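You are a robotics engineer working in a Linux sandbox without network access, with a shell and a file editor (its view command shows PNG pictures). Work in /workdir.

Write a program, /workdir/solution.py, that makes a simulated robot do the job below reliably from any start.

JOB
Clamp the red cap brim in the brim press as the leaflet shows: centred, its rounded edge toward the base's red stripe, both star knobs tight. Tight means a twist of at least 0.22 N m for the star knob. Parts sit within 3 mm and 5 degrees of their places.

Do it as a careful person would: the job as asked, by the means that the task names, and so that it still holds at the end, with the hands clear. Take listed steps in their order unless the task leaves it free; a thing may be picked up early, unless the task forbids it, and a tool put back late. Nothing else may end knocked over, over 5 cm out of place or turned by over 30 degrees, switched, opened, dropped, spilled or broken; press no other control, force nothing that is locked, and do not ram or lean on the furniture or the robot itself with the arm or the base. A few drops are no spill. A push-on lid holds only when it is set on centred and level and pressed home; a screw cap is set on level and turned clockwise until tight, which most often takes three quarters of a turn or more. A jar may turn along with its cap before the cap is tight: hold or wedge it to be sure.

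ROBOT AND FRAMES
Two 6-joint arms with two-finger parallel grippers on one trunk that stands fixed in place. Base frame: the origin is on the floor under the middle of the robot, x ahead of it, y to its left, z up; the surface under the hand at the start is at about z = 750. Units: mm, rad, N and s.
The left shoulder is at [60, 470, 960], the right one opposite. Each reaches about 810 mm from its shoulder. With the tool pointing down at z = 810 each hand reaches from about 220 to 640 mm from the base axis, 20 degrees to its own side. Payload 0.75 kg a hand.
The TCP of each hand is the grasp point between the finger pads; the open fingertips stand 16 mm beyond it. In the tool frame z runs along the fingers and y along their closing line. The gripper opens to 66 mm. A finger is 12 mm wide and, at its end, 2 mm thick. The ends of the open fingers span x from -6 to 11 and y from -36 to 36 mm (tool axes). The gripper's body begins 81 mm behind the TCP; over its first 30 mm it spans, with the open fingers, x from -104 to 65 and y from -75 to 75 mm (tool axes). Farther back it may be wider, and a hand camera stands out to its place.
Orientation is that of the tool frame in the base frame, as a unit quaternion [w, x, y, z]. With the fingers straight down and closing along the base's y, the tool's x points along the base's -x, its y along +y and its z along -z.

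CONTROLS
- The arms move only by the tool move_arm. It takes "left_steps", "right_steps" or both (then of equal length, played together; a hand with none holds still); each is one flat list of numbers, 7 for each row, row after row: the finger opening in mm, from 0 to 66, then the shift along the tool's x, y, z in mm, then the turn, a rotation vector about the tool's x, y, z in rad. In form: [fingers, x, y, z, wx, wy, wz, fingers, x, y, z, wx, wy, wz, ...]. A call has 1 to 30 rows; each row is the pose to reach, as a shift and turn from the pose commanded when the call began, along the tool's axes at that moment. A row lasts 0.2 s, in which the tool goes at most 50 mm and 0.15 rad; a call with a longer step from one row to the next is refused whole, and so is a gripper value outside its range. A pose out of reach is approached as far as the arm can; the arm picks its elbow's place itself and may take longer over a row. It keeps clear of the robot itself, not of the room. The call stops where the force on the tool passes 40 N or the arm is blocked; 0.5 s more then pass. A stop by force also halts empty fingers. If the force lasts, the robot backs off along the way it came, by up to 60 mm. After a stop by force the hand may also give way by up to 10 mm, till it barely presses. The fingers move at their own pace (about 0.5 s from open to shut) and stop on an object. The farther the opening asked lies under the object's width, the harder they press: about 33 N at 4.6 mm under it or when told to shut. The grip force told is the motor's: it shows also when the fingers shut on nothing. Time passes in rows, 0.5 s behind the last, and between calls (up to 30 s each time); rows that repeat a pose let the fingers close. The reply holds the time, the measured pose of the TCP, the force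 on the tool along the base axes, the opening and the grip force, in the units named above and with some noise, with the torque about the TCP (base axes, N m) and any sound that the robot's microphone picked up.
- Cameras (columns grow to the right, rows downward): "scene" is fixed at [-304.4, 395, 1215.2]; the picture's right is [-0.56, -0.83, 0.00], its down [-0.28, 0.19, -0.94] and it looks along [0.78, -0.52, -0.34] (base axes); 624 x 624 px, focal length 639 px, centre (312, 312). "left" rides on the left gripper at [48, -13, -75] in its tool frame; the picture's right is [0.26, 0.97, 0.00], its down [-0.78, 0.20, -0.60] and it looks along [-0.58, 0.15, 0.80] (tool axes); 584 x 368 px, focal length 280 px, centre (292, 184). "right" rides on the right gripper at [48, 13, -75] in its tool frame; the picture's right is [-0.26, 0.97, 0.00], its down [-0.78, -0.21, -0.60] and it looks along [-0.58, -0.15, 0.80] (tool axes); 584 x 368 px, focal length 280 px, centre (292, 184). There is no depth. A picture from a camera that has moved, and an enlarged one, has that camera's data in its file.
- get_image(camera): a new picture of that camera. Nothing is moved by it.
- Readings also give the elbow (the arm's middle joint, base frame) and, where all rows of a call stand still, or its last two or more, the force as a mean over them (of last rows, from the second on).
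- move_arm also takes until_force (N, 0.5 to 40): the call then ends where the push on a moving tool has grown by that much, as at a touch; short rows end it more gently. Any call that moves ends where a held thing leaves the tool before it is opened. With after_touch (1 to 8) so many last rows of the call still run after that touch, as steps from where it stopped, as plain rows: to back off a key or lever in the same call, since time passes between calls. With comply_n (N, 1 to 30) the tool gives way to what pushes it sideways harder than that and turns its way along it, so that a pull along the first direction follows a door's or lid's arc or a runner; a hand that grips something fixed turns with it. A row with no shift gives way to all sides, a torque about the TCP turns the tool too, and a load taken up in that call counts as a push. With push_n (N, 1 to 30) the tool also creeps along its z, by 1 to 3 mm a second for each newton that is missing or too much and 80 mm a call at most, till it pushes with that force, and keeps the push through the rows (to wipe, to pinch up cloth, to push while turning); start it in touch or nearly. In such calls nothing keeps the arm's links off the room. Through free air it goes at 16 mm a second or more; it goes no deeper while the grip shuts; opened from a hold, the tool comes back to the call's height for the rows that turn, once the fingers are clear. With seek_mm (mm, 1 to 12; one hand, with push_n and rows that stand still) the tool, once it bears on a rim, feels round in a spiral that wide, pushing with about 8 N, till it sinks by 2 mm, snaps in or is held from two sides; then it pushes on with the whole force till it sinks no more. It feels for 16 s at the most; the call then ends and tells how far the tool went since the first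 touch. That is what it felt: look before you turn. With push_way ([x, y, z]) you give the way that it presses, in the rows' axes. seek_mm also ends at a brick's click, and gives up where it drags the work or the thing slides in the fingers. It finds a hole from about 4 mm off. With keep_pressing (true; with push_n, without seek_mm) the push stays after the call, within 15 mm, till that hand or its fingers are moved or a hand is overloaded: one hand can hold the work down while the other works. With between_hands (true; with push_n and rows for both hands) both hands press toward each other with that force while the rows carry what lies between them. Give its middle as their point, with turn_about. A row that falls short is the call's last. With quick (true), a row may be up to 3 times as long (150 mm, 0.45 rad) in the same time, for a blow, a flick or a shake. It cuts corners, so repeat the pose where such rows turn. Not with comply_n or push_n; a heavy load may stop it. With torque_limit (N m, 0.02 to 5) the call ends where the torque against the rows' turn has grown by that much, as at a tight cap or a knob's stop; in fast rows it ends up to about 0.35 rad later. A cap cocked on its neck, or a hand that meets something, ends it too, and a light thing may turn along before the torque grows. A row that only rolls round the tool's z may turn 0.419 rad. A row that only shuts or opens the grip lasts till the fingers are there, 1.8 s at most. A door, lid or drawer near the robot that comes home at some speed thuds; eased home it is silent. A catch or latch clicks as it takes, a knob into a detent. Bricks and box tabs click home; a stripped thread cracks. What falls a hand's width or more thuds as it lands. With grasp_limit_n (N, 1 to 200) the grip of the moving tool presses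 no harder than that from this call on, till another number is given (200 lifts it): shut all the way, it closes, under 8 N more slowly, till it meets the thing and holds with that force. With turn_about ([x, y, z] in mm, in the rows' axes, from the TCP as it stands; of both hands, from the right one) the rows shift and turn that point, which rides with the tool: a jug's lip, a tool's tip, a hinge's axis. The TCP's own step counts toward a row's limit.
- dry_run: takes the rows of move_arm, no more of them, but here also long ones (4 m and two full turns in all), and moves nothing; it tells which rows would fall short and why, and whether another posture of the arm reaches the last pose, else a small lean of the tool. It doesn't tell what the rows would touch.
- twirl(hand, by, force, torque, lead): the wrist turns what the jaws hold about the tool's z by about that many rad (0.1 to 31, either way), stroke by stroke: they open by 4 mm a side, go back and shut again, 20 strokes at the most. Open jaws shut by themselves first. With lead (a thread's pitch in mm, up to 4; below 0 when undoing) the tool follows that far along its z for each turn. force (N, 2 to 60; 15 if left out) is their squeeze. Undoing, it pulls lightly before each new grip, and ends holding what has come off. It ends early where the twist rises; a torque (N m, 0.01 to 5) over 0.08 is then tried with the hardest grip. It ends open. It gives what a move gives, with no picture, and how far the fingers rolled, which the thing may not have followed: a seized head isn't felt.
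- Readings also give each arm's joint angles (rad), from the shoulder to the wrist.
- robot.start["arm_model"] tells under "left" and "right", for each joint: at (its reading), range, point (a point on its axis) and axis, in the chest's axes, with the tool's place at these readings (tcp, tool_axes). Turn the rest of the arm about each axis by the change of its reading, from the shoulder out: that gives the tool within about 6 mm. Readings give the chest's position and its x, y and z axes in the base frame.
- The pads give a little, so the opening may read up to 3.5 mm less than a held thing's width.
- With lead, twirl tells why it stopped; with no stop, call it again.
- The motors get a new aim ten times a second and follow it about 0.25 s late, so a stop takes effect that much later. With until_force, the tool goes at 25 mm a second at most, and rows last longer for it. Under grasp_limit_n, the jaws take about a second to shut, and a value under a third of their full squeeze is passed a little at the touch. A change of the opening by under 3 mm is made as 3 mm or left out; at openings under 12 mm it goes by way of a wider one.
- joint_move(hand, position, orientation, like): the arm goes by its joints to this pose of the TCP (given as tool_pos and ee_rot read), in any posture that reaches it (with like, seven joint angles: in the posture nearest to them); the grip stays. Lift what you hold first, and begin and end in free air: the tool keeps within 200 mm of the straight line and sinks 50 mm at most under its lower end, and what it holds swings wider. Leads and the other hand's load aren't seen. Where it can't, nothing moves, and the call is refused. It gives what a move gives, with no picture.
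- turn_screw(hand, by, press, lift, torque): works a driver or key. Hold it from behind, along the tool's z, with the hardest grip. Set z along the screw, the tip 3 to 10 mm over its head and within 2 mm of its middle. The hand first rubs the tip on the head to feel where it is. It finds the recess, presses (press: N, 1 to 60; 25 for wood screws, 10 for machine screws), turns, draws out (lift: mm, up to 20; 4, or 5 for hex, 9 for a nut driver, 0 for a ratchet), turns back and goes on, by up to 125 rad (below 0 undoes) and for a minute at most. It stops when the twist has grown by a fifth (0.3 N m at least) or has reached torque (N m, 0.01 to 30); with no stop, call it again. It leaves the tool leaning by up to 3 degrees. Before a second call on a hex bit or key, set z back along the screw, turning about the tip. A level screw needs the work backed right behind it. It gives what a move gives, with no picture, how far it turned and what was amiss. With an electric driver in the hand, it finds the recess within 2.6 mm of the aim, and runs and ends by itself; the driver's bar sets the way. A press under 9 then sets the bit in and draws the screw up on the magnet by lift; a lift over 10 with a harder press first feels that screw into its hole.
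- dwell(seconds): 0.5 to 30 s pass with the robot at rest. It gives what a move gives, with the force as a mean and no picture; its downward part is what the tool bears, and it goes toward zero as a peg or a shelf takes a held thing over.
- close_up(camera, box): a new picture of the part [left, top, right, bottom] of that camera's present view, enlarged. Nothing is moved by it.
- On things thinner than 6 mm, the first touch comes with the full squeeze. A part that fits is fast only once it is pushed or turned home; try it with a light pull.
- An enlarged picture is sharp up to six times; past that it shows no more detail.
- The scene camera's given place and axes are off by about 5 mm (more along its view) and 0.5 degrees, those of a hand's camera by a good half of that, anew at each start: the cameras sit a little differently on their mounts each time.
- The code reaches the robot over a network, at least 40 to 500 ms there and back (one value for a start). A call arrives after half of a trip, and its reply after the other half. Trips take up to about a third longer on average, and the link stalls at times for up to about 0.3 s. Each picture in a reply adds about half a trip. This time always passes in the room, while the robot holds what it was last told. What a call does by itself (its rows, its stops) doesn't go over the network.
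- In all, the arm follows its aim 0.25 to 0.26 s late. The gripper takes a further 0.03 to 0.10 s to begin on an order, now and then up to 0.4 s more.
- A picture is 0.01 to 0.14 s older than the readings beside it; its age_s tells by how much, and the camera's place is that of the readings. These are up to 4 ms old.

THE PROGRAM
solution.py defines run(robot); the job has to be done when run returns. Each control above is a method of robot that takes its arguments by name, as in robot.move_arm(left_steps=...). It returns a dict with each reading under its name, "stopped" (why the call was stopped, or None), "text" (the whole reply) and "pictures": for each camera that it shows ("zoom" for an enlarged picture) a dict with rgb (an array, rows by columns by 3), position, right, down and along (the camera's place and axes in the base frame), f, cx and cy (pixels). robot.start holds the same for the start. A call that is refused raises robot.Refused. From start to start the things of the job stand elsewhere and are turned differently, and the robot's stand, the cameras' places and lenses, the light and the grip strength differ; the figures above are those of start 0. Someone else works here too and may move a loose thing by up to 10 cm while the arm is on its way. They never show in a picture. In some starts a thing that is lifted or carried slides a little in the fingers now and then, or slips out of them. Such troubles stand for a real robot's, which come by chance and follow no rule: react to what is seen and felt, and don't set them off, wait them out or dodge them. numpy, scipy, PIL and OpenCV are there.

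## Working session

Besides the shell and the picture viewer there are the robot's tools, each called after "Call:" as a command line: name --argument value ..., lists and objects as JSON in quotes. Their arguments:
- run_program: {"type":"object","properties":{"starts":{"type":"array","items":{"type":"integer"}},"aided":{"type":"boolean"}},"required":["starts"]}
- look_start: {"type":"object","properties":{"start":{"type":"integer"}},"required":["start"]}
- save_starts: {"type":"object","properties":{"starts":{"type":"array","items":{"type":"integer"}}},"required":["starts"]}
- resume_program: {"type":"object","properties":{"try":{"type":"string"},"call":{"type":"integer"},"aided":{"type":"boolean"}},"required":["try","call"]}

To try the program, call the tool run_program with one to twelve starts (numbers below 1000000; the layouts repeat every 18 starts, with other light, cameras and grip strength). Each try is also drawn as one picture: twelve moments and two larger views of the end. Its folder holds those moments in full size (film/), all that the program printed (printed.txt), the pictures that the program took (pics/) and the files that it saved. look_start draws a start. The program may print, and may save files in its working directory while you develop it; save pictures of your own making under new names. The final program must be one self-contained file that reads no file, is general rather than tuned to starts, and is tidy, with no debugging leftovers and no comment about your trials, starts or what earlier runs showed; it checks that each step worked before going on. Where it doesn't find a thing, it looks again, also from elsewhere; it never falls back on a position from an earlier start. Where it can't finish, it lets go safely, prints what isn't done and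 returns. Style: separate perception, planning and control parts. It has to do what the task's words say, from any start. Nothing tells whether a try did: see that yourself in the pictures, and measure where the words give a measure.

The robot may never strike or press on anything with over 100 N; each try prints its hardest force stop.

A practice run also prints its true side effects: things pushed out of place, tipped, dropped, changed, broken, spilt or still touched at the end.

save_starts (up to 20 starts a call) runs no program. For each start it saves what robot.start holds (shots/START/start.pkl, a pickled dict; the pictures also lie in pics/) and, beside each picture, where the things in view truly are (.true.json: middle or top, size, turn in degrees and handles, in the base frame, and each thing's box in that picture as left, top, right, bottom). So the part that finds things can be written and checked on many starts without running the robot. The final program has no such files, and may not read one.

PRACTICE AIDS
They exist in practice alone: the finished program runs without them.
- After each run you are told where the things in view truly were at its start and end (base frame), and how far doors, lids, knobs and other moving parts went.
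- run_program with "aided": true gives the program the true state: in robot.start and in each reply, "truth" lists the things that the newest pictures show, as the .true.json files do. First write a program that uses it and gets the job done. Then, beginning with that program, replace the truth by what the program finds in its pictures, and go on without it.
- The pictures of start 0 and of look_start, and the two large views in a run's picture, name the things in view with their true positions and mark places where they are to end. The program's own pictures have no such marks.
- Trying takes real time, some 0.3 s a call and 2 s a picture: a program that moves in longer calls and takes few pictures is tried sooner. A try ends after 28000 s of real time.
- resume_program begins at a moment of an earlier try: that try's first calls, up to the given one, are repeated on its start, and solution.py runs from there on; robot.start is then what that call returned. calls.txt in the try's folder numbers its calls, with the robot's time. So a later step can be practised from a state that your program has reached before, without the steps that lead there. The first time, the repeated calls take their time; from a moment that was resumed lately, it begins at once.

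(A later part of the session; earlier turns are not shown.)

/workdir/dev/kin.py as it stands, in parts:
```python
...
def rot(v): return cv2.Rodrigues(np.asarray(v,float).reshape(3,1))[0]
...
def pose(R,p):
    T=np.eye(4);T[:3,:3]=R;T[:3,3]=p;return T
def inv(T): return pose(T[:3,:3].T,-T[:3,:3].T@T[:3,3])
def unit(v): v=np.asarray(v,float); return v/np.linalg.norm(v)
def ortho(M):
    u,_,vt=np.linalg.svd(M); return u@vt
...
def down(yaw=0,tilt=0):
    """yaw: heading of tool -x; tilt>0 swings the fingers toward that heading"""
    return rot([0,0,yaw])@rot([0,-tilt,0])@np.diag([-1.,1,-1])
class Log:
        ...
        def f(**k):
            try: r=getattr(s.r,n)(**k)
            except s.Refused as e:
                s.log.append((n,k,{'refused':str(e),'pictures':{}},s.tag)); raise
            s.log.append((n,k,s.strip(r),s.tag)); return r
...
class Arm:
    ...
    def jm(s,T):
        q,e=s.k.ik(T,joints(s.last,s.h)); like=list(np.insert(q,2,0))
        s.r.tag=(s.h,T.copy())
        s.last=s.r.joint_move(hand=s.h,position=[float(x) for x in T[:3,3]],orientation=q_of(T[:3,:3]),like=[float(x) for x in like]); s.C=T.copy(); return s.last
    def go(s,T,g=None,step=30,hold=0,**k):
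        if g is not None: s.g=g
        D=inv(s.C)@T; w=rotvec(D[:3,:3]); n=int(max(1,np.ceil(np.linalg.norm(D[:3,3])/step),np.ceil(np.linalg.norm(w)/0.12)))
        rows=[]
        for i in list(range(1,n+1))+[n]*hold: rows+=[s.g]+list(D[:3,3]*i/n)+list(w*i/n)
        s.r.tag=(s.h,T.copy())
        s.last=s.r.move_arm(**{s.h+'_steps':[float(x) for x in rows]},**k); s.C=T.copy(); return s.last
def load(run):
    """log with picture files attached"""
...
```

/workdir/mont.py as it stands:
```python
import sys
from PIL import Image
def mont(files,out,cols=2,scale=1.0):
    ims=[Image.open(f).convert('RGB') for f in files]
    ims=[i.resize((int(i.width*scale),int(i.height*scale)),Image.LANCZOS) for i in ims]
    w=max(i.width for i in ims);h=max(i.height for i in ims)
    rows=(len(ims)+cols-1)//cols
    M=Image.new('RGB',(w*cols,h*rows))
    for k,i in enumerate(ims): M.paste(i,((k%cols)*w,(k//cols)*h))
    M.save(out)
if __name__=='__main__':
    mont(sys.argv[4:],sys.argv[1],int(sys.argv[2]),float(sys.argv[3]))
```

View /workdir/v/a.png

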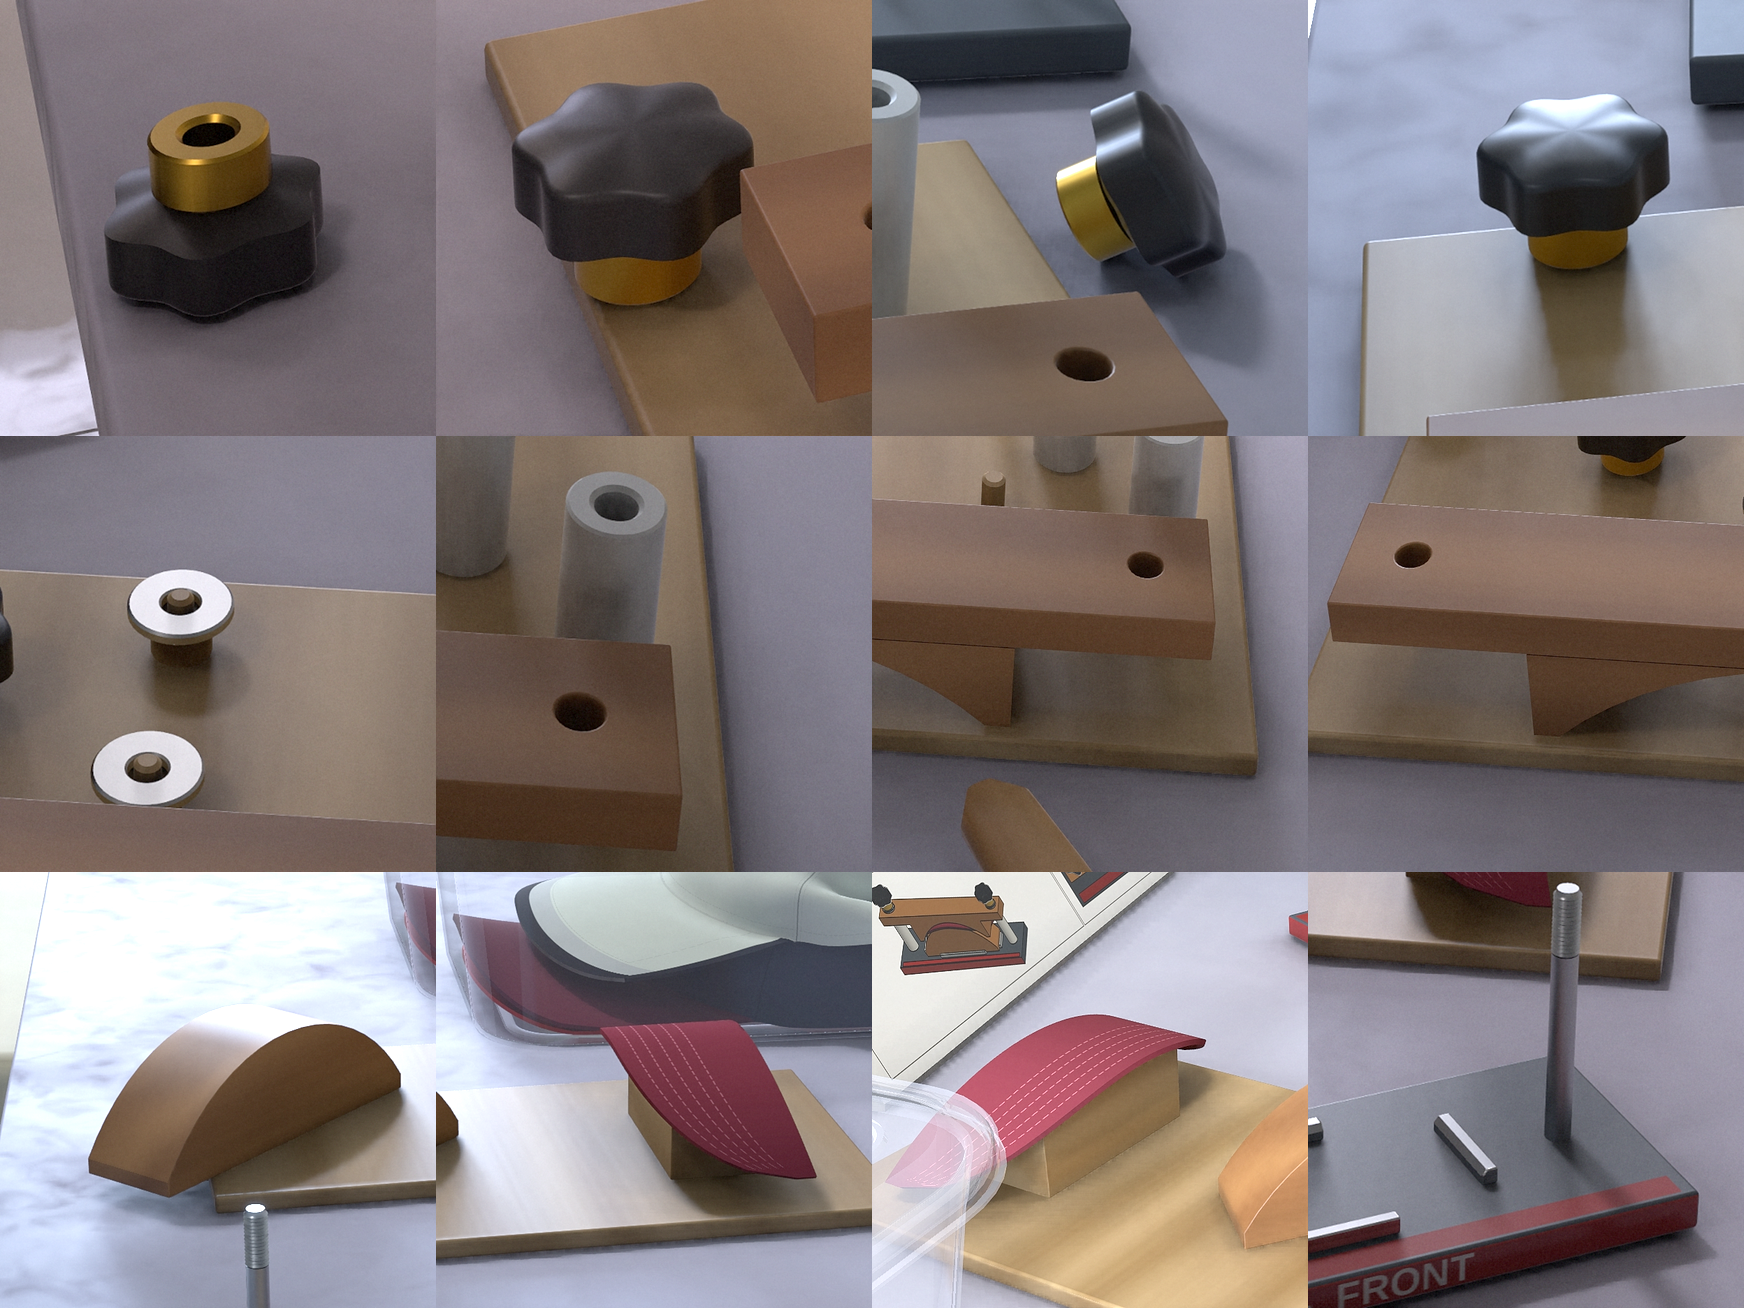

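View /workdir/v/b.png

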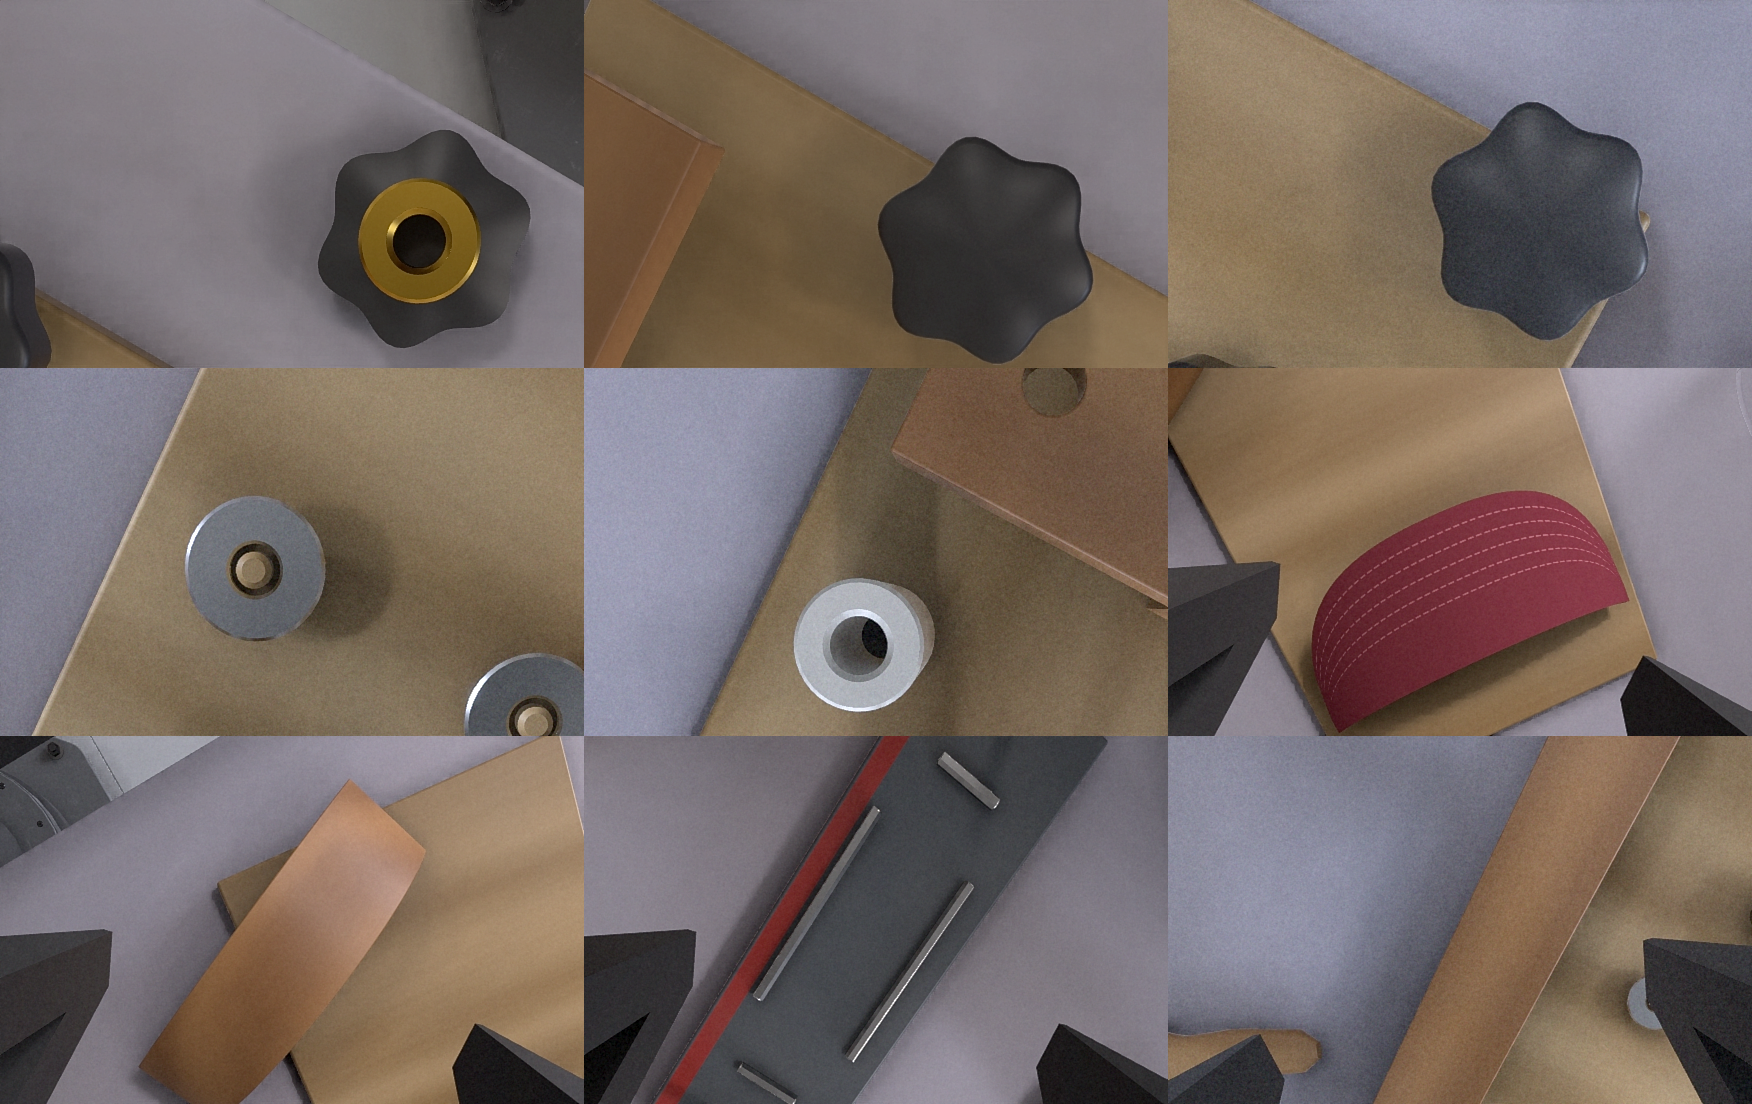

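```bash
cd /workdir
cat > dev/eng.py <<'E'
from kin import *
from scipy import ndimage as ndi
class Mesh:
    def __init__(s,lofts):
        V=[];F=[];n=0;P=[]
        for pi,(rings,closed) in enumerate(lofts):
            rings=np.asarray(rings,float);k,m,_=rings.shape;f=[]
            for i in range(k if closed else k-1):
                for j in range(m):
                    a,b,c,d=i*m+j,i*m+(j+1)%m,(i+1)%k*m+(j+1)%m,(i+1)%k*m+j
                    f+=[(a,b,c),(a,c,d)]
            if not closed:
                for j in range(1,m-1): f+=[(0,j+1,j),((k-1)*m,(k-1)*m+j,(k-1)*m+j+1)]
            v=rings.reshape(-1,3);f=np.array(f)
            if np.linalg.det(v[f]-v.mean(0)).sum()<0: f=f[:,::-1]
            V.append(v);F.append(f+n);n+=len(v);P+=[pi]*len(f)
        s.V=np.vstack(V);s.F=np.vstack(F);s.piece=np.array(P)
        t=s.V[s.F];N=np.cross(t[:,1]-t[:,0],t[:,2]-t[:,0]);s.N=N/np.maximum(np.linalg.norm(N,axis=1),1e-9)[:,None]
        e=np.sort(s.F[:,[0,1,1,2,2,0]].reshape(-1,2),1);o=np.lexsort((e[:,1],e[:,0]))
        s.E=e[o[::2]];s.EF=(o//3).reshape(-1,2)
        c=(s.N[s.EF[:,0]]*s.N[s.EF[:,1]]).sum(1);keep=c<0.99999
        s.E,s.EF,s.sharp=s.E[keep],s.EF[keep],c[keep]<0.82
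def box(x0,x1,y0,y1,z0,z1): return ([[(x,y0,z0),(x,y1,z0),(x,y1,z1),(x,y0,z1)] for x in (x0,x1)],False)
def strip(x,y0,y1,z0,z1):
    x,y0,y1,z0,z1=np.broadcast_arrays(x,y0,y1,z0,z1)
    return (np.stack([np.c_[x,y0,z0],np.c_[x,y1,z0],np.c_[x,y1,z1],np.c_[x,y0,z1]],1),False)
def lathe(prof,n=36,at=(0,0),closed=False):
    a=np.arange(n)*2*np.pi/n
    return ([np.c_[at[0]+(p[0]+(p[2] if len(p)>2 else 0)*np.cos(6*a))*np.cos(a),at[1]+(p[0]+(p[2] if len(p)>2 else 0)*np.cos(6*a))*np.sin(a),np.full(n,p[1])] for p in prof],closed)
class View:
    def __init__(s,p,rgb=None):
        s.rgb=p['rgb'] if 'rgb' in p else cv2.imread(p['file'])[:,:,::-1].copy()
        s.T0=pose(ortho(np.array([p['right'],p['down'],p['along']]).T),p['position']);s.T=s.T0.copy()
        s.f=p['f'];s.c=np.array([p['cx'],p['cy']])-0.5;s.h,s.w=s.rgb.shape[:2];s._g=None
    def px(s,P): return P[...,:2]/np.maximum(P[...,2:],1)*s.f+s.c
    @property
    def g(s):
        if s._g is None:
            a=np.sqrt(s.rgb.astype(np.float32)+4)
            M=np.array([[1/3,1/3,1/3],[1.2,-1.2,0],[0.6,0.6,-1.2]],np.float32)
            s._g=cv2.GaussianBlur(a@M.T,(0,0),0.6)
        return s._g
def tf(T,P): return P@T[:3,:3].T+T[:3,3]
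def samples(mesh,T,view,step=5):
    """edge index, fraction, silhouette flag (+-1 = side of the body)"""
    V=tf(T,mesh.V);eye=inv(T)[:3,3]
    front=((eye-mesh.V[mesh.F[:,0]])*mesh.N).sum(1)>0
    a,b=front[mesh.EF].T;sil=a!=b
    idx=np.nonzero((sil|(mesh.sharp&a&b))&(V[mesh.E,2].min(1)>15))[0]
    uv=view.px(V[mesh.E[idx]]);L=np.minimum(np.linalg.norm(uv[:,1]-uv[:,0],axis=1),3000)
    cum=np.r_[0,np.cumsum(L)];t=np.arange(step/2,cum[-1],step);k=np.searchsorted(cum,t)-1
    fr=(t-cum[k])/L[k];z=V[mesh.E[idx[k]],2];fr=fr*z[:,0]/(fr*z[:,0]+(1-fr)*z[:,1])
    return idx[k],fr,sil[idx[k]]
def points(mesh,e,fr): 
    A,B=mesh.V[mesh.E[e,0]],mesh.V[mesh.E[e,1]];return A+(B-A)*fr[:,None],B-A
def hidden(P,bodies,eps=0.4):
    out=np.zeros(len(P),bool);x=P[:,:2]/P[:,2:]
    X=np.c_[x,np.ones(len(P))]
    for mesh,T in bodies:
        V=tf(T,mesh.V);t=V[mesh.F];d=np.linalg.det(t);t=t[d<-1e-6]
        if not len(t): continue
        if V[:,2].min()>5:
            u=V[:,:2]/V[:,2:];m=np.nonzero((x>u.min(0)).all(1)&(x<u.max(0)).all(1)&~out)[0]
        else: m=np.nonzero(~out)[0]
        if not len(m): continue
        W=np.linalg.inv(t.transpose(0,2,1))
        b=(W.reshape(-1,3)@X[m].T).reshape(len(t),3,-1)
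        out[m]|=((b.min(1)>1e-9)&(b.sum(1)*(P[m,2]-eps)>1)).any(0)
    return out
def normals(view,P,D):
    t=D[:,:2]-P[:,:2]/P[:,2:]*D[:,2:];t/=np.maximum(np.linalg.norm(t,axis=1),1e-9)[:,None];return np.c_[-t[:,1],t[:,0]]
def profile(view,uv,n,L,w=(-1.5,0,1.5)):
    s=np.arange(-L-1,L+2);t=np.c_[n[:,1],-n[:,0]];acc=0
    for o in w:
        p=(uv[:,None]+t[:,None]*o+n[:,None]*s[None,:,None]).astype(np.float32)
        acc=acc+cv2.remap(view.g,p[...,0],p[...,1],cv2.INTER_LINEAR,borderMode=cv2.BORDER_REPLICATE)
    acc/=len(w);return np.linalg.norm(acc[:,2:]-acc[:,:-2],axis=2)
def measure(view,uv,n,sig,thr=0.25):
    L=int(np.ceil(2.5*sig))+1;g=profile(view,uv,n,L);s=np.arange(-L,L+1)
    pk=(g[:,1:-1]>=g[:,:-2])&(g[:,1:-1]>g[:,2:])&(g[:,1:-1]>thr)
    sc=np.where(pk,np.minimum(g[:,1:-1],2.0)*np.exp(-0.5*(s[1:-1]/sig)**2),0)
    k=sc.argmax(1)+1;i=np.arange(len(uv));a,b,c=g[i,k-1],g[i,k],g[i,k+1]
    return s[k]+0.5*(a-c)/np.minimum(a-2*b+c,-1e-6),np.where(sc.max(1)>0,b,0)
def draw(view,bodies,occ=(),scale=1,gain=1.4,step=3):
    im=cv2.resize(np.clip(view.rgb*gain,0,255).astype('uint8'),None,fx=scale,fy=scale,interpolation=cv2.INTER_CUBIC)
    B=[(m,inv(view.T)@T) for m,T in bodies]
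    for m,T in B:
        e,fr,sil=samples(m,T,view,step/scale);P=tf(T,points(m,e,fr)[0])
        if not len(P): continue
        uv=view.px(P);ok=(uv>0).all(1)&(uv<(view.w-1,view.h-1)).all(1);P,sil,uv=P[ok],sil[ok],uv[ok]
        ok=~hidden(P,B+list(occ))
        for (u,v),s in zip((uv[ok]+.5)*scale-.5,sil[ok]): im[min(int(round(v)),im.shape[0]-1),min(int(round(u)),im.shape[1]-1)]=(0,255,0) if s else (0,255,255)
    return im
def save(ims,out,cols=2):
    h=max(i.shape[0] for i in ims);w=max(i.shape[1] for i in ims);M=np.zeros((h*((len(ims)+cols-1)//cols),w*cols,3),'uint8')
    for k,i in enumerate(ims): M[k//cols*h:k//cols*h+i.shape[0],k%cols*w:k%cols*w+i.shape[1]]=i
    cv2.imwrite(out,M[:,:,::-1])
E
cat > dev/shapes.py <<'E'
from eng import *
G=dict(bL=135,bW=42.5,bH=14,sx=110,sr=4,sH=93,sc=1,st0=-41.5,st1=-33.5,rL=45,ry=26,rw=2,rh=4,qx=83,qL=13,
 mL=79.5,mW=23,mH=50,mR=92,
 uL=130,uW=20,uH=43,uT=12,uB=72,uw=20,uR=95,uA=30,uh=5,ux=110,
 vR=10,vr=4.5,vH=54,vc=1,vo=0.5,wR=12,wr=4.8,wH=3,wc=0.5,
 kR=17.7,ka=1.5,kH=26,kz0=12,kz1=23,hR=10,hH=10,hr=4.3,kt=12,
 aL=130,aW=85,aH=8,cL=145,cW=85)
def base(g):
    L=[box(-g['bL'],g['bL'],-g['bW'],g['bW'],0,g['bH']),box(-g['bL']+1,g['bL']-1,g['st0'],g['st1'],g['bH']-.1,g['bH']+.05)]
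    z=g['bH']
    for s in(-1,1):
        L.append(lathe([(g['sr'],z),(g['sr'],g['sH']-g['sc']),(g['sr']-g['sc'],g['sH'])],24,(s*g['sx'],0)))
        L.append(box(-g['rL'],g['rL'],s*g['ry']-g['rw'],s*g['ry']+g['rw'],z,z+g['rh']))
        L.append(box(s*g['qx']-g['rw'],s*g['qx']+g['rw'],-g['qL'],g['qL'],z,z+g['rh']))
    return Mesh(L)
def lower(g):
    x=np.sin(np.linspace(-1,1,25)*np.arcsin(g['mL']/g['mR']))*g['mR']
    return Mesh([strip(x,-g['mW'],g['mW'],0,g['mH']-g['mR']+np.sqrt(g['mR']**2-x*x))])
def upper(g):
    zb=g['uH']-g['uT'];c=g['uA']-g['uR'];xa=np.sqrt(g['uR']**2-c*c);x=np.linspace(-xa,xa,19)
    L=[box(-g['uL'],g['uL'],-g['uW'],g['uW'],zb,g['uH']),strip(np.r_[-g['uB'],x,g['uB']],-g['uw'],g['uw'],np.r_[0,c+np.sqrt(g['uR']**2-x*x),0],zb+.5)]
    for s in(-1,1): L.append(lathe([(g['uh'],g['uH']-.05),(g['uh'],g['uH']+.02)],24,(s*g['ux'],0)))
    return Mesh(L)
def sleeve(g):
    R,r,H,c,o=g['vR'],g['vr'],g['vH'],g['vc'],g['vo']
    return Mesh([lathe([(R-o,0),(R,o),(R,H-o),(R-o,H),(r+c,H),(r,H-c),(r,c),(r+c,0)],36,closed=True)])
def washer(g):
    R,r,H,c=g['wR'],g['wr'],g['wH'],g['wc']
    return Mesh([lathe([(R-c,0),(R,c),(R,H-c),(R-c,H),(r+c,H),(r,H-c),(r,c),(r+c,0)],36,closed=True)])
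def knob(g):
    return Mesh([lathe([(g['hR'],g['hH']),(g['kR'],g['kz0'],g['ka']),(g['kR'],g['kz1'],g['ka']),(g['kt'],g['kH'])],60),
       lathe([(g['hR']-.5,0),(g['hR'],.5),(g['hR'],g['hH']),(g['hr'],g['hH']),(g['hr'],1),(g['hr']+1,0)],36,closed=True)])
def aboard(g): return Mesh([box(-g['aW'],g['aW'],-g['aL'],g['aL'],0,g['aH'])])
def cboard(g): return Mesh([box(-g['cW'],g['cW'],-g['cL'],g['cL'],0,g['aH'])])
G.update(pR=95,pA=76,pz=38,pt=3,pf=34,pb=26,pe=34,pn=2.0,pm=2.0)
def brim(g):
    a=np.linspace(-1,1,41);t=np.sin(a*np.pi/2);th=t*np.arcsin(g['pA']/g['pR'])
    yf=g['pe']-0.3-(g['pf']+g['pe']-0.3)*(1-np.abs(t)**g['pn']+1e-9)**(1/g['pm']);yb=g['pb']+(g['pe']-g['pb'])*t*t
    def P(y,r): return np.c_[r*np.sin(th),y,r*np.cos(th)+g['pz']-g['pR']]
    return Mesh([(np.stack([P(yf,g['pR']-g['pt']),P(yb,g['pR']-g['pt']),P(yb,g['pR']),P(yf,g['pR'])],1),False)])
MK={'press base':base,'lower mould':lower,'upper mould':upper,'stop sleeve':sleeve,'washer':washer,'star knob':knob,'brim board':aboard,'clamp board':cboard,'cap brim':brim}
def truth_bodies(truth):
    out=[]
    for t in truth:
        if t['name'] in MK:
            if t['tilt'] not in (0,180): continue
            R=rot([0,0,np.radians(t['yaw'])]);p=np.array([*t['centre'][:2],t['foot_top_z'][0]])
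            if t['tilt']==180: R=R@rot([np.pi,0,0]);p[2]=t['foot_top_z'][1]
            out.append((t['name'],pose(R,p)))
    return out
E
cat > dev/t1.py <<'E'
from shapes import *
M={k:f(G) for k,f in MK.items()}
ims=[]
for s,i in [(17,4),(17,9),(3,7),(10,8)]:
    log=load(f'../runs/006_start{s}');v=View(log[i][2]['pictures']['zoom'])
    ims.append(draw(v,[(M[n],T) for n,T in truth_bodies(log[0][2]['truth'])],step=2))
save(ims,'../v/a.png')
E
cd dev; time python3 t1.py
```

```text
real	0m0.699s
user	0m0.958s
sys	0m0.089s
```

View /workdir/v/a.png

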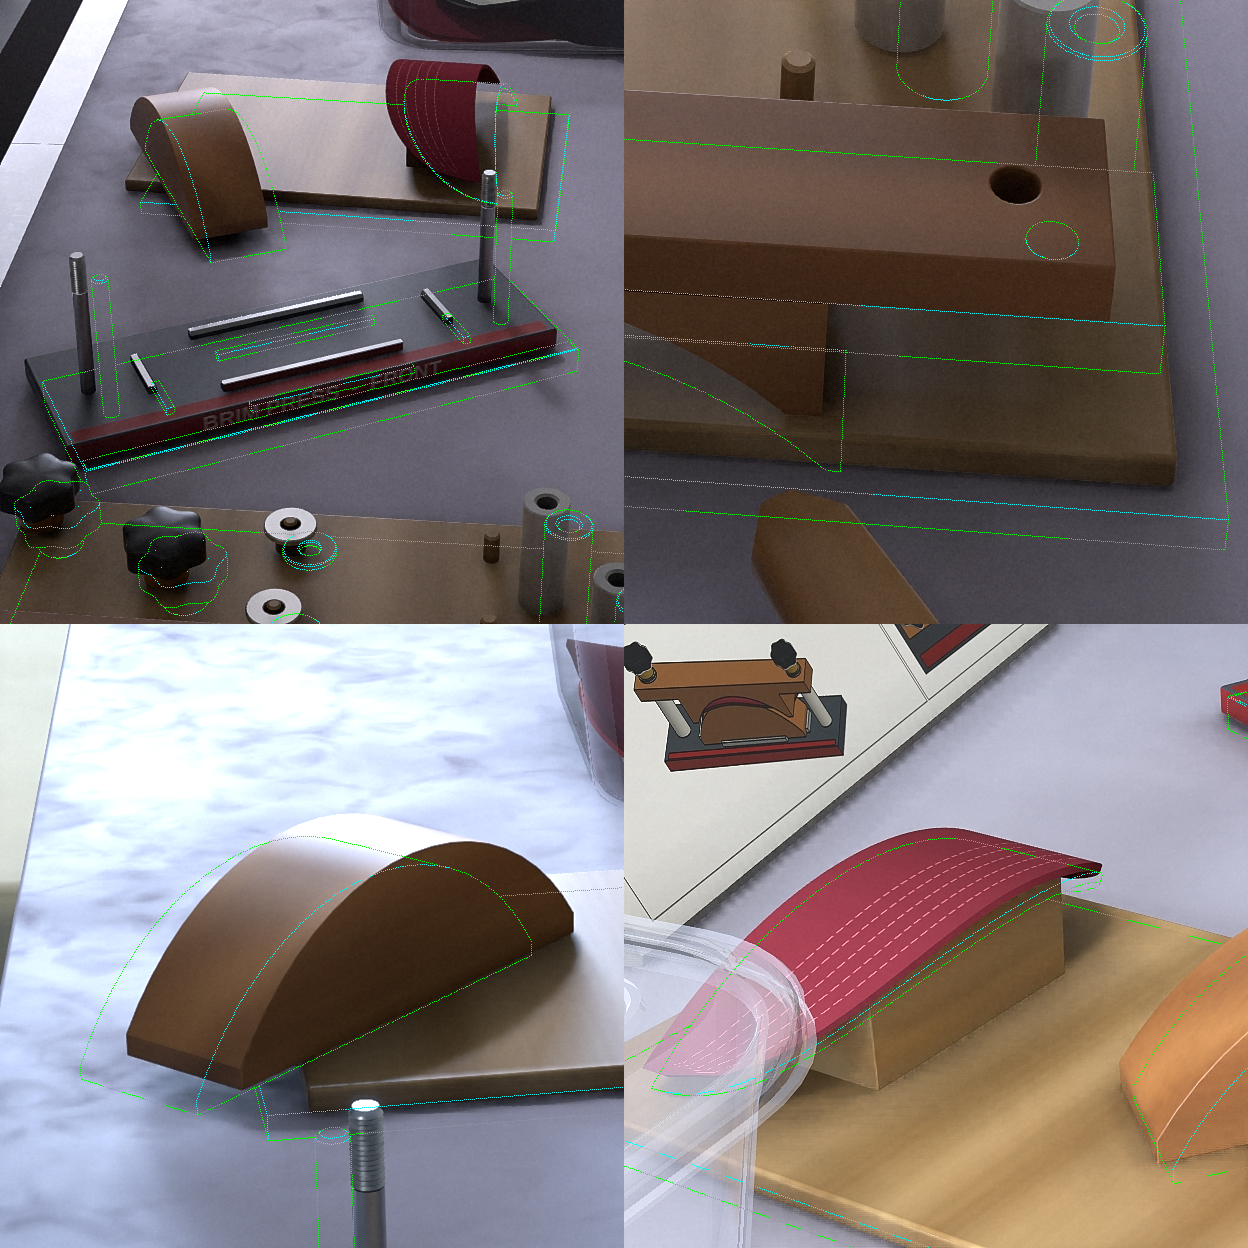

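```bash
cd /workdir; cat > solution.py <<'E'
import sys; sys.path.insert(0,'/workdir/dev')
from kin import *
def run(robot):
    robot=Log(robot)
    T={t['name']:t for t in robot.start['truth']}
    L,Rr=Arm(robot,'left'),Arm(robot,'right')
    sc=robot.start['pictures']['scene']
    def proj(p):
        d=np.array(p)-sc['position']; z=d@sc['along']; return np.array([d@sc['right']/z*sc['f']+sc['cx'],d@sc['down']/z*sc['f']+sc['cy']]),z
    try:
        Rr.jm(pose(down(0),[300,-300,1150]))
        p=np.array([380,200,1020.]); d=p-sc['position']; a0=np.arctan2(d[1],d[0]); el=np.arctan2(-d[2],np.hypot(d[0],d[1]))
        for da in (0,np.pi/2,np.pi/4,np.pi):
            R=down(a0)@np.eye(3); R=rot(np.cross([0,0,1],unit([d[0],d[1],0]))*el)@down(a0+da)
            try: L.jm(pose(R,p)); robot.dwell(seconds=1)
            except robot.Refused: continue
            for back,sz in ((80,190),(20,60)):
                uv,z=proj(p-R[:,2]*back+[0,0,-10]); h=sz*sc['f']/z
                robot.tag='hand'; robot.close_up(camera='scene',box=[int(np.clip(x,0,624)) for x in (uv[0]-h,uv[1]-h,uv[0]+h,uv[1]+h)])
        for A,p in ((L,[300,170,860]),(Rr,[330,-330,880])):
            A.jm(pose(down(0.6*(1 if A is L else -1),-0.3),np.array(p)+[0,0,80])); A.go(pose(A.C[:3,:3],p))
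            for g in (66,50,35,20,8,0):
                A.go(A.C,g=g,hold=3); robot.get_image(camera=A.h); robot.close_up(camera=A.h,box=[170,60,414,214])
            A.go(pose(A.C[:3,:3],np.array(p)+[0,0,100]),g=66)
        b=T['press base'];a=np.radians(b['yaw']); u=np.array([np.cos(a),np.sin(a),0]);c=np.array(b['centre'])
        st=min((c+u*110,c-u*110),key=lambda p:p[0])
        L.jm(pose(down(0),[st[0],st[1],930])); 
        r=L.go(pose(down(0),[st[0],st[1],810]),hold=3); print(r['left_tool_pos'],r['stopped']); robot.get_image(camera='left')
        r=L.go(L.C,g=0,hold=3); print(r['left_opening'],r['left_ft_force']); robot.get_image(camera='left')
        for i in range(8):
            r=L.go(pose(down(0),L.C[:3,3]+[0,20,0]),step=6,hold=2); print(r['left_tool_pos'],r['left_opening'],r['left_ft_force'],r['stopped'])
        robot.get_image(camera='left')
        r=L.go(L.C,g=66,hold=3)
        L.go(pose(down(0),L.C[:3,3]+[0,0,120]))
    finally: robot.save()
E
```

```text
(no output)
```

Call:
run_program --starts '[5,14]' --aided true

```text
start 5: the program ran to its end; ended at 78 s after 75 calls; force stops 0; side effects: none; picture: runs/007_start5/film.png
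truly, at the start (base frame, mm): press base middle [401.0, 8.0, 796.0], turned -150.0 degrees; lower mould middle [337.0, 297.0, 783.0], turned -19.0 degrees; cap brim middle [464.0, 246.0, 788.0], turned -101.0 degrees; upper mould middle [395.0, -280.0, 780.0], turned 4.0 degrees; stop sleeve middle [421.0, -194.0, 785.0], turned -128.0 degrees; washer middle [367.0, -162.0, 769.0], turned -86.0 degrees; stop sleeve middle [312.0, -239.0, 785.0], turned 11.0 degrees; washer middle [371.0, -216.0, 769.0], turned -86.0 degrees; star knob middle [282.0, -155.0, 771.0], turned 85.0 degrees; star knob middle [519.0, -170.0, 771.0], turned 154.0 degrees; clamp board middle [391.0, -220.0, 761.0], turned -86.0 degrees; brim board middle [405.0, 257.0, 777.0], turned -101.0 degrees; cap brush middle [509.0, -428.0, 766.0], turned -62.0 degrees; brim press leaflet middle [716.0, 133.0, 883.0], turned -106.0 degrees
truly, at the end (base frame, mm): press base middle [408.0, 99.0, 796.0], turned 168.0 degrees; lower mould middle [337.0, 297.0, 783.0], turned -19.0 degrees; cap brim middle [464.0, 246.0, 788.0], turned -101.0 degrees; upper mould middle [395.0, -280.0, 780.0], turned 4.0 degrees; stop sleeve middle [421.0, -194.0, 785.0], turned -128.0 degrees; washer middle [367.0, -162.0, 769.0], turned -86.0 degrees; stop sleeve middle [312.0, -239.0, 785.0], turned 11.0 degrees; washer middle [371.0, -216.0, 769.0], turned -86.0 degrees; star knob middle [282.0, -155.0, 771.0], turned 85.0 degrees; star knob middle [519.0, -170.0, 771.0], turned 154.0 degrees; brim board middle [405.0, 257.0, 777.0], turned -101.0 degrees; clamp board middle [391.0, -220.0, 761.0], turned -86.0 degrees; cap brush middle [509.0, -428.0, 766.0], turned -62.0 degrees; lint roller roll middle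 [522.0, -607.0, 776.0], turned to 0.0 degrees (shut 0.0, open 360.0); brim press leaflet middle [716.0, 133.0, 883.0], turned -106.0 degrees; lint roller middle [515.0, -658.0, 776.0], turned 82.0 degrees
truly, parts that move: lint roller roll turns from 0 (shut) to 360 (open) degrees: 0 at the start, 0 to 0 on the way, 0 at the end
[306.1, -44.8, 803.5] None
7.4 [1.5, -7.2, 2.6]
[293.2, -37.0, 799.7] 7.4 [4.7, -19.3, 0.6] None
[286.3, -18.6, 796.4] 7.4 [2.1, -17.5, 0.3] None
[281.6, 2.7, 793.9] 7.3 [0.9, -16.2, -0.7] None
[280.2, 22.2, 792.8] 7.4 [-0.1, -15.2, -1.1] None
[280.5, 43.2, 792.0] 7.6 [-0.5, -13.7, -0.8] None
[283.2, 67.5, 791.2] 7.6 [-2.2, -13.0, -1.6] None
[287.7, 88.4, 790.9] 7.4 [0.1, -11.0, -2.5] None
[294.7, 113.5, 790.8] 7.7 [4.3, -10.3, -6.5] None

start 14: the program ran to its end; ended at 86 s after 75 calls; force stops 0; side effects: none; picture: runs/007_start14/film.png
truly, at the start (base frame, mm): press base middle [432.0, 11.0, 796.0], turned -152.0 degrees; lower mould middle [355.0, 231.0, 783.0], turned -3.0 degrees; cap brim middle [508.0, 221.0, 788.0], turned -95.0 degrees; upper mould middle [465.0, -295.0, 780.0], turned 0.0 degrees; stop sleeve middle [500.0, -231.0, 785.0], turned -72.0 degrees; washer middle [445.0, -175.0, 769.0], turned -90.0 degrees; stop sleeve middle [599.0, -157.0, 785.0], turned -32.0 degrees; washer middle [445.0, -230.0, 769.0], turned -90.0 degrees; star knob middle [339.0, -120.0, 768.0], turned 2.0 degrees; star knob middle [309.0, -226.0, 763.0], turned -160.0 degrees; brim board middle [448.0, 227.0, 777.0], turned -95.0 degrees; clamp board middle [465.0, -235.0, 761.0], turned -90.0 degrees
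truly, at the end (base frame, mm): press base middle [435.0, 99.0, 796.0], turned 168.0 degrees; lower mould middle [358.0, 242.0, 783.0], turned -5.0 degrees; cap brim middle [511.0, 226.0, 788.0], turned -98.0 degrees; upper mould middle [465.0, -295.0, 780.0], turned 0.0 degrees; stop sleeve middle [500.0, -231.0, 785.0], turned -72.0 degrees; washer middle [445.0, -175.0, 769.0], turned -90.0 degrees; stop sleeve middle [599.0, -157.0, 785.0], turned -32.0 degrees; washer middle [445.0, -230.0, 769.0], turned -90.0 degrees; star knob middle [339.0, -120.0, 768.0], turned 2.0 degrees; star knob middle [309.0, -226.0, 763.0], turned -160.0 degrees; brim board middle [452.0, 234.0, 777.0], turned -98.0 degrees; clamp board middle [465.0, -235.0, 761.0], turned -90.0 degrees; cap brush middle [559.0, -428.0, 766.0], turned -62.0 degrees; lint roller roll middle [572.0, -607.0, 776.0], turned to 0.0 degrees (shut 0.0, open 360.0)
truly, parts that move: lint roller roll turns from 0 (shut) to 360 (open) degrees: 0 at the start, 0 to 0 on the way, 0 at the end
[334.6, -35.1, 802.5] None
7.5 [-2.9, 1.7, 1.0]
[322.1, -28.9, 799.9] 7.5 [5.9, -17.4, -0.5] None
[316.1, -13.2, 797.8] 7.5 [3.7, -17.3, -1.1] None
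[311.8, 5.9, 795.4] 7.2 [1.7, -15.3, 0.0] None
[309.7, 26.5, 793.6] 7.5 [0.8, -14.6, 0.1] None
[309.6, 47.9, 792.8] 7.5 [-1.0, -13.9, 0.2] None
[311.8, 69.8, 792.1] 7.5 [-0.7, -13.6, -1.5] None
[315.6, 90.2, 791.6] 7.5 [2.2, -13.1, -1.3] None
[322.1, 116.6, 791.0] 7.8 [4.9, -11.7, -5.6] None
```

```bash
cd /workdir/dev; python3 - <<'E'
from eng import *
for s in (5,14):
    log=load(f'../runs/007_start{s}')
    V=[(i,View(list(r['pictures'].values())[0]),k,t) for i,(n,k,r,t) in enumerate(log) if n in('close_up','get_image')]
    print([(i,k['camera'][0]) for i,v,k,t in V])
    b=lambda v:(np.clip(v.rgb/255*2.2,0,1)**0.7*255).astype('uint8')
    if s==14:
        save([cv2.resize(b(v),None,fx=.7,fy=.7) for i,v,k,t in V if k['camera']=='scene'],'../v/a.png',4)
    if s==5:
        H=[b(v) for i,v,k,t in V if k['camera']=='left']
        save([H[j] for j in (0,4,8,1,5,9)],'../v/b.png',3)
E
```

```text
[(4, 's'), (5, 's'), (8, 's'), (9, 's'), (12, 's'), (13, 's'), (16, 's'), (17, 's'), (21, 'l'), (22, 'l'), (24, 'l'), (25, 'l'), (27, 'l'), (28, 'l'), (30, 'l'), (31, 'l'), (33, 'l'), (34, 'l'), (36, 'l'), (37, 'l'), (42, 'r'), (43, 'r'), (45, 'r'), (46, 'r'), (48, 'r'), (49, 'r'), (51, 'r'), (52, 'r'), (54, 'r'), (55, 'r'), (57, 'r'), (58, 'r'), (62, 'l'), (64, 'l'), (73, 'l')]
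[(4, 's'), (5, 's'), (8, 's'), (9, 's'), (12, 's'), (13, 's'), (16, 's'), (17, 's'), (21, 'l'), (22, 'l'), (24, 'l'), (25, 'l'), (27, 'l'), (28, 'l'), (30, 'l'), (31, 'l'), (33, 'l'), (34, 'l'), (36, 'l'), (37, 'l'), (42, 'r'), (43, 'r'), (45, 'r'), (46, 'r'), (48, 'r'), (49, 'r'), (51, 'r'), (52, 'r'), (54, 'r'), (55, 'r'), (57, 'r'), (58, 'r'), (62, 'l'), (64, 'l'), (73, 'l')]
```

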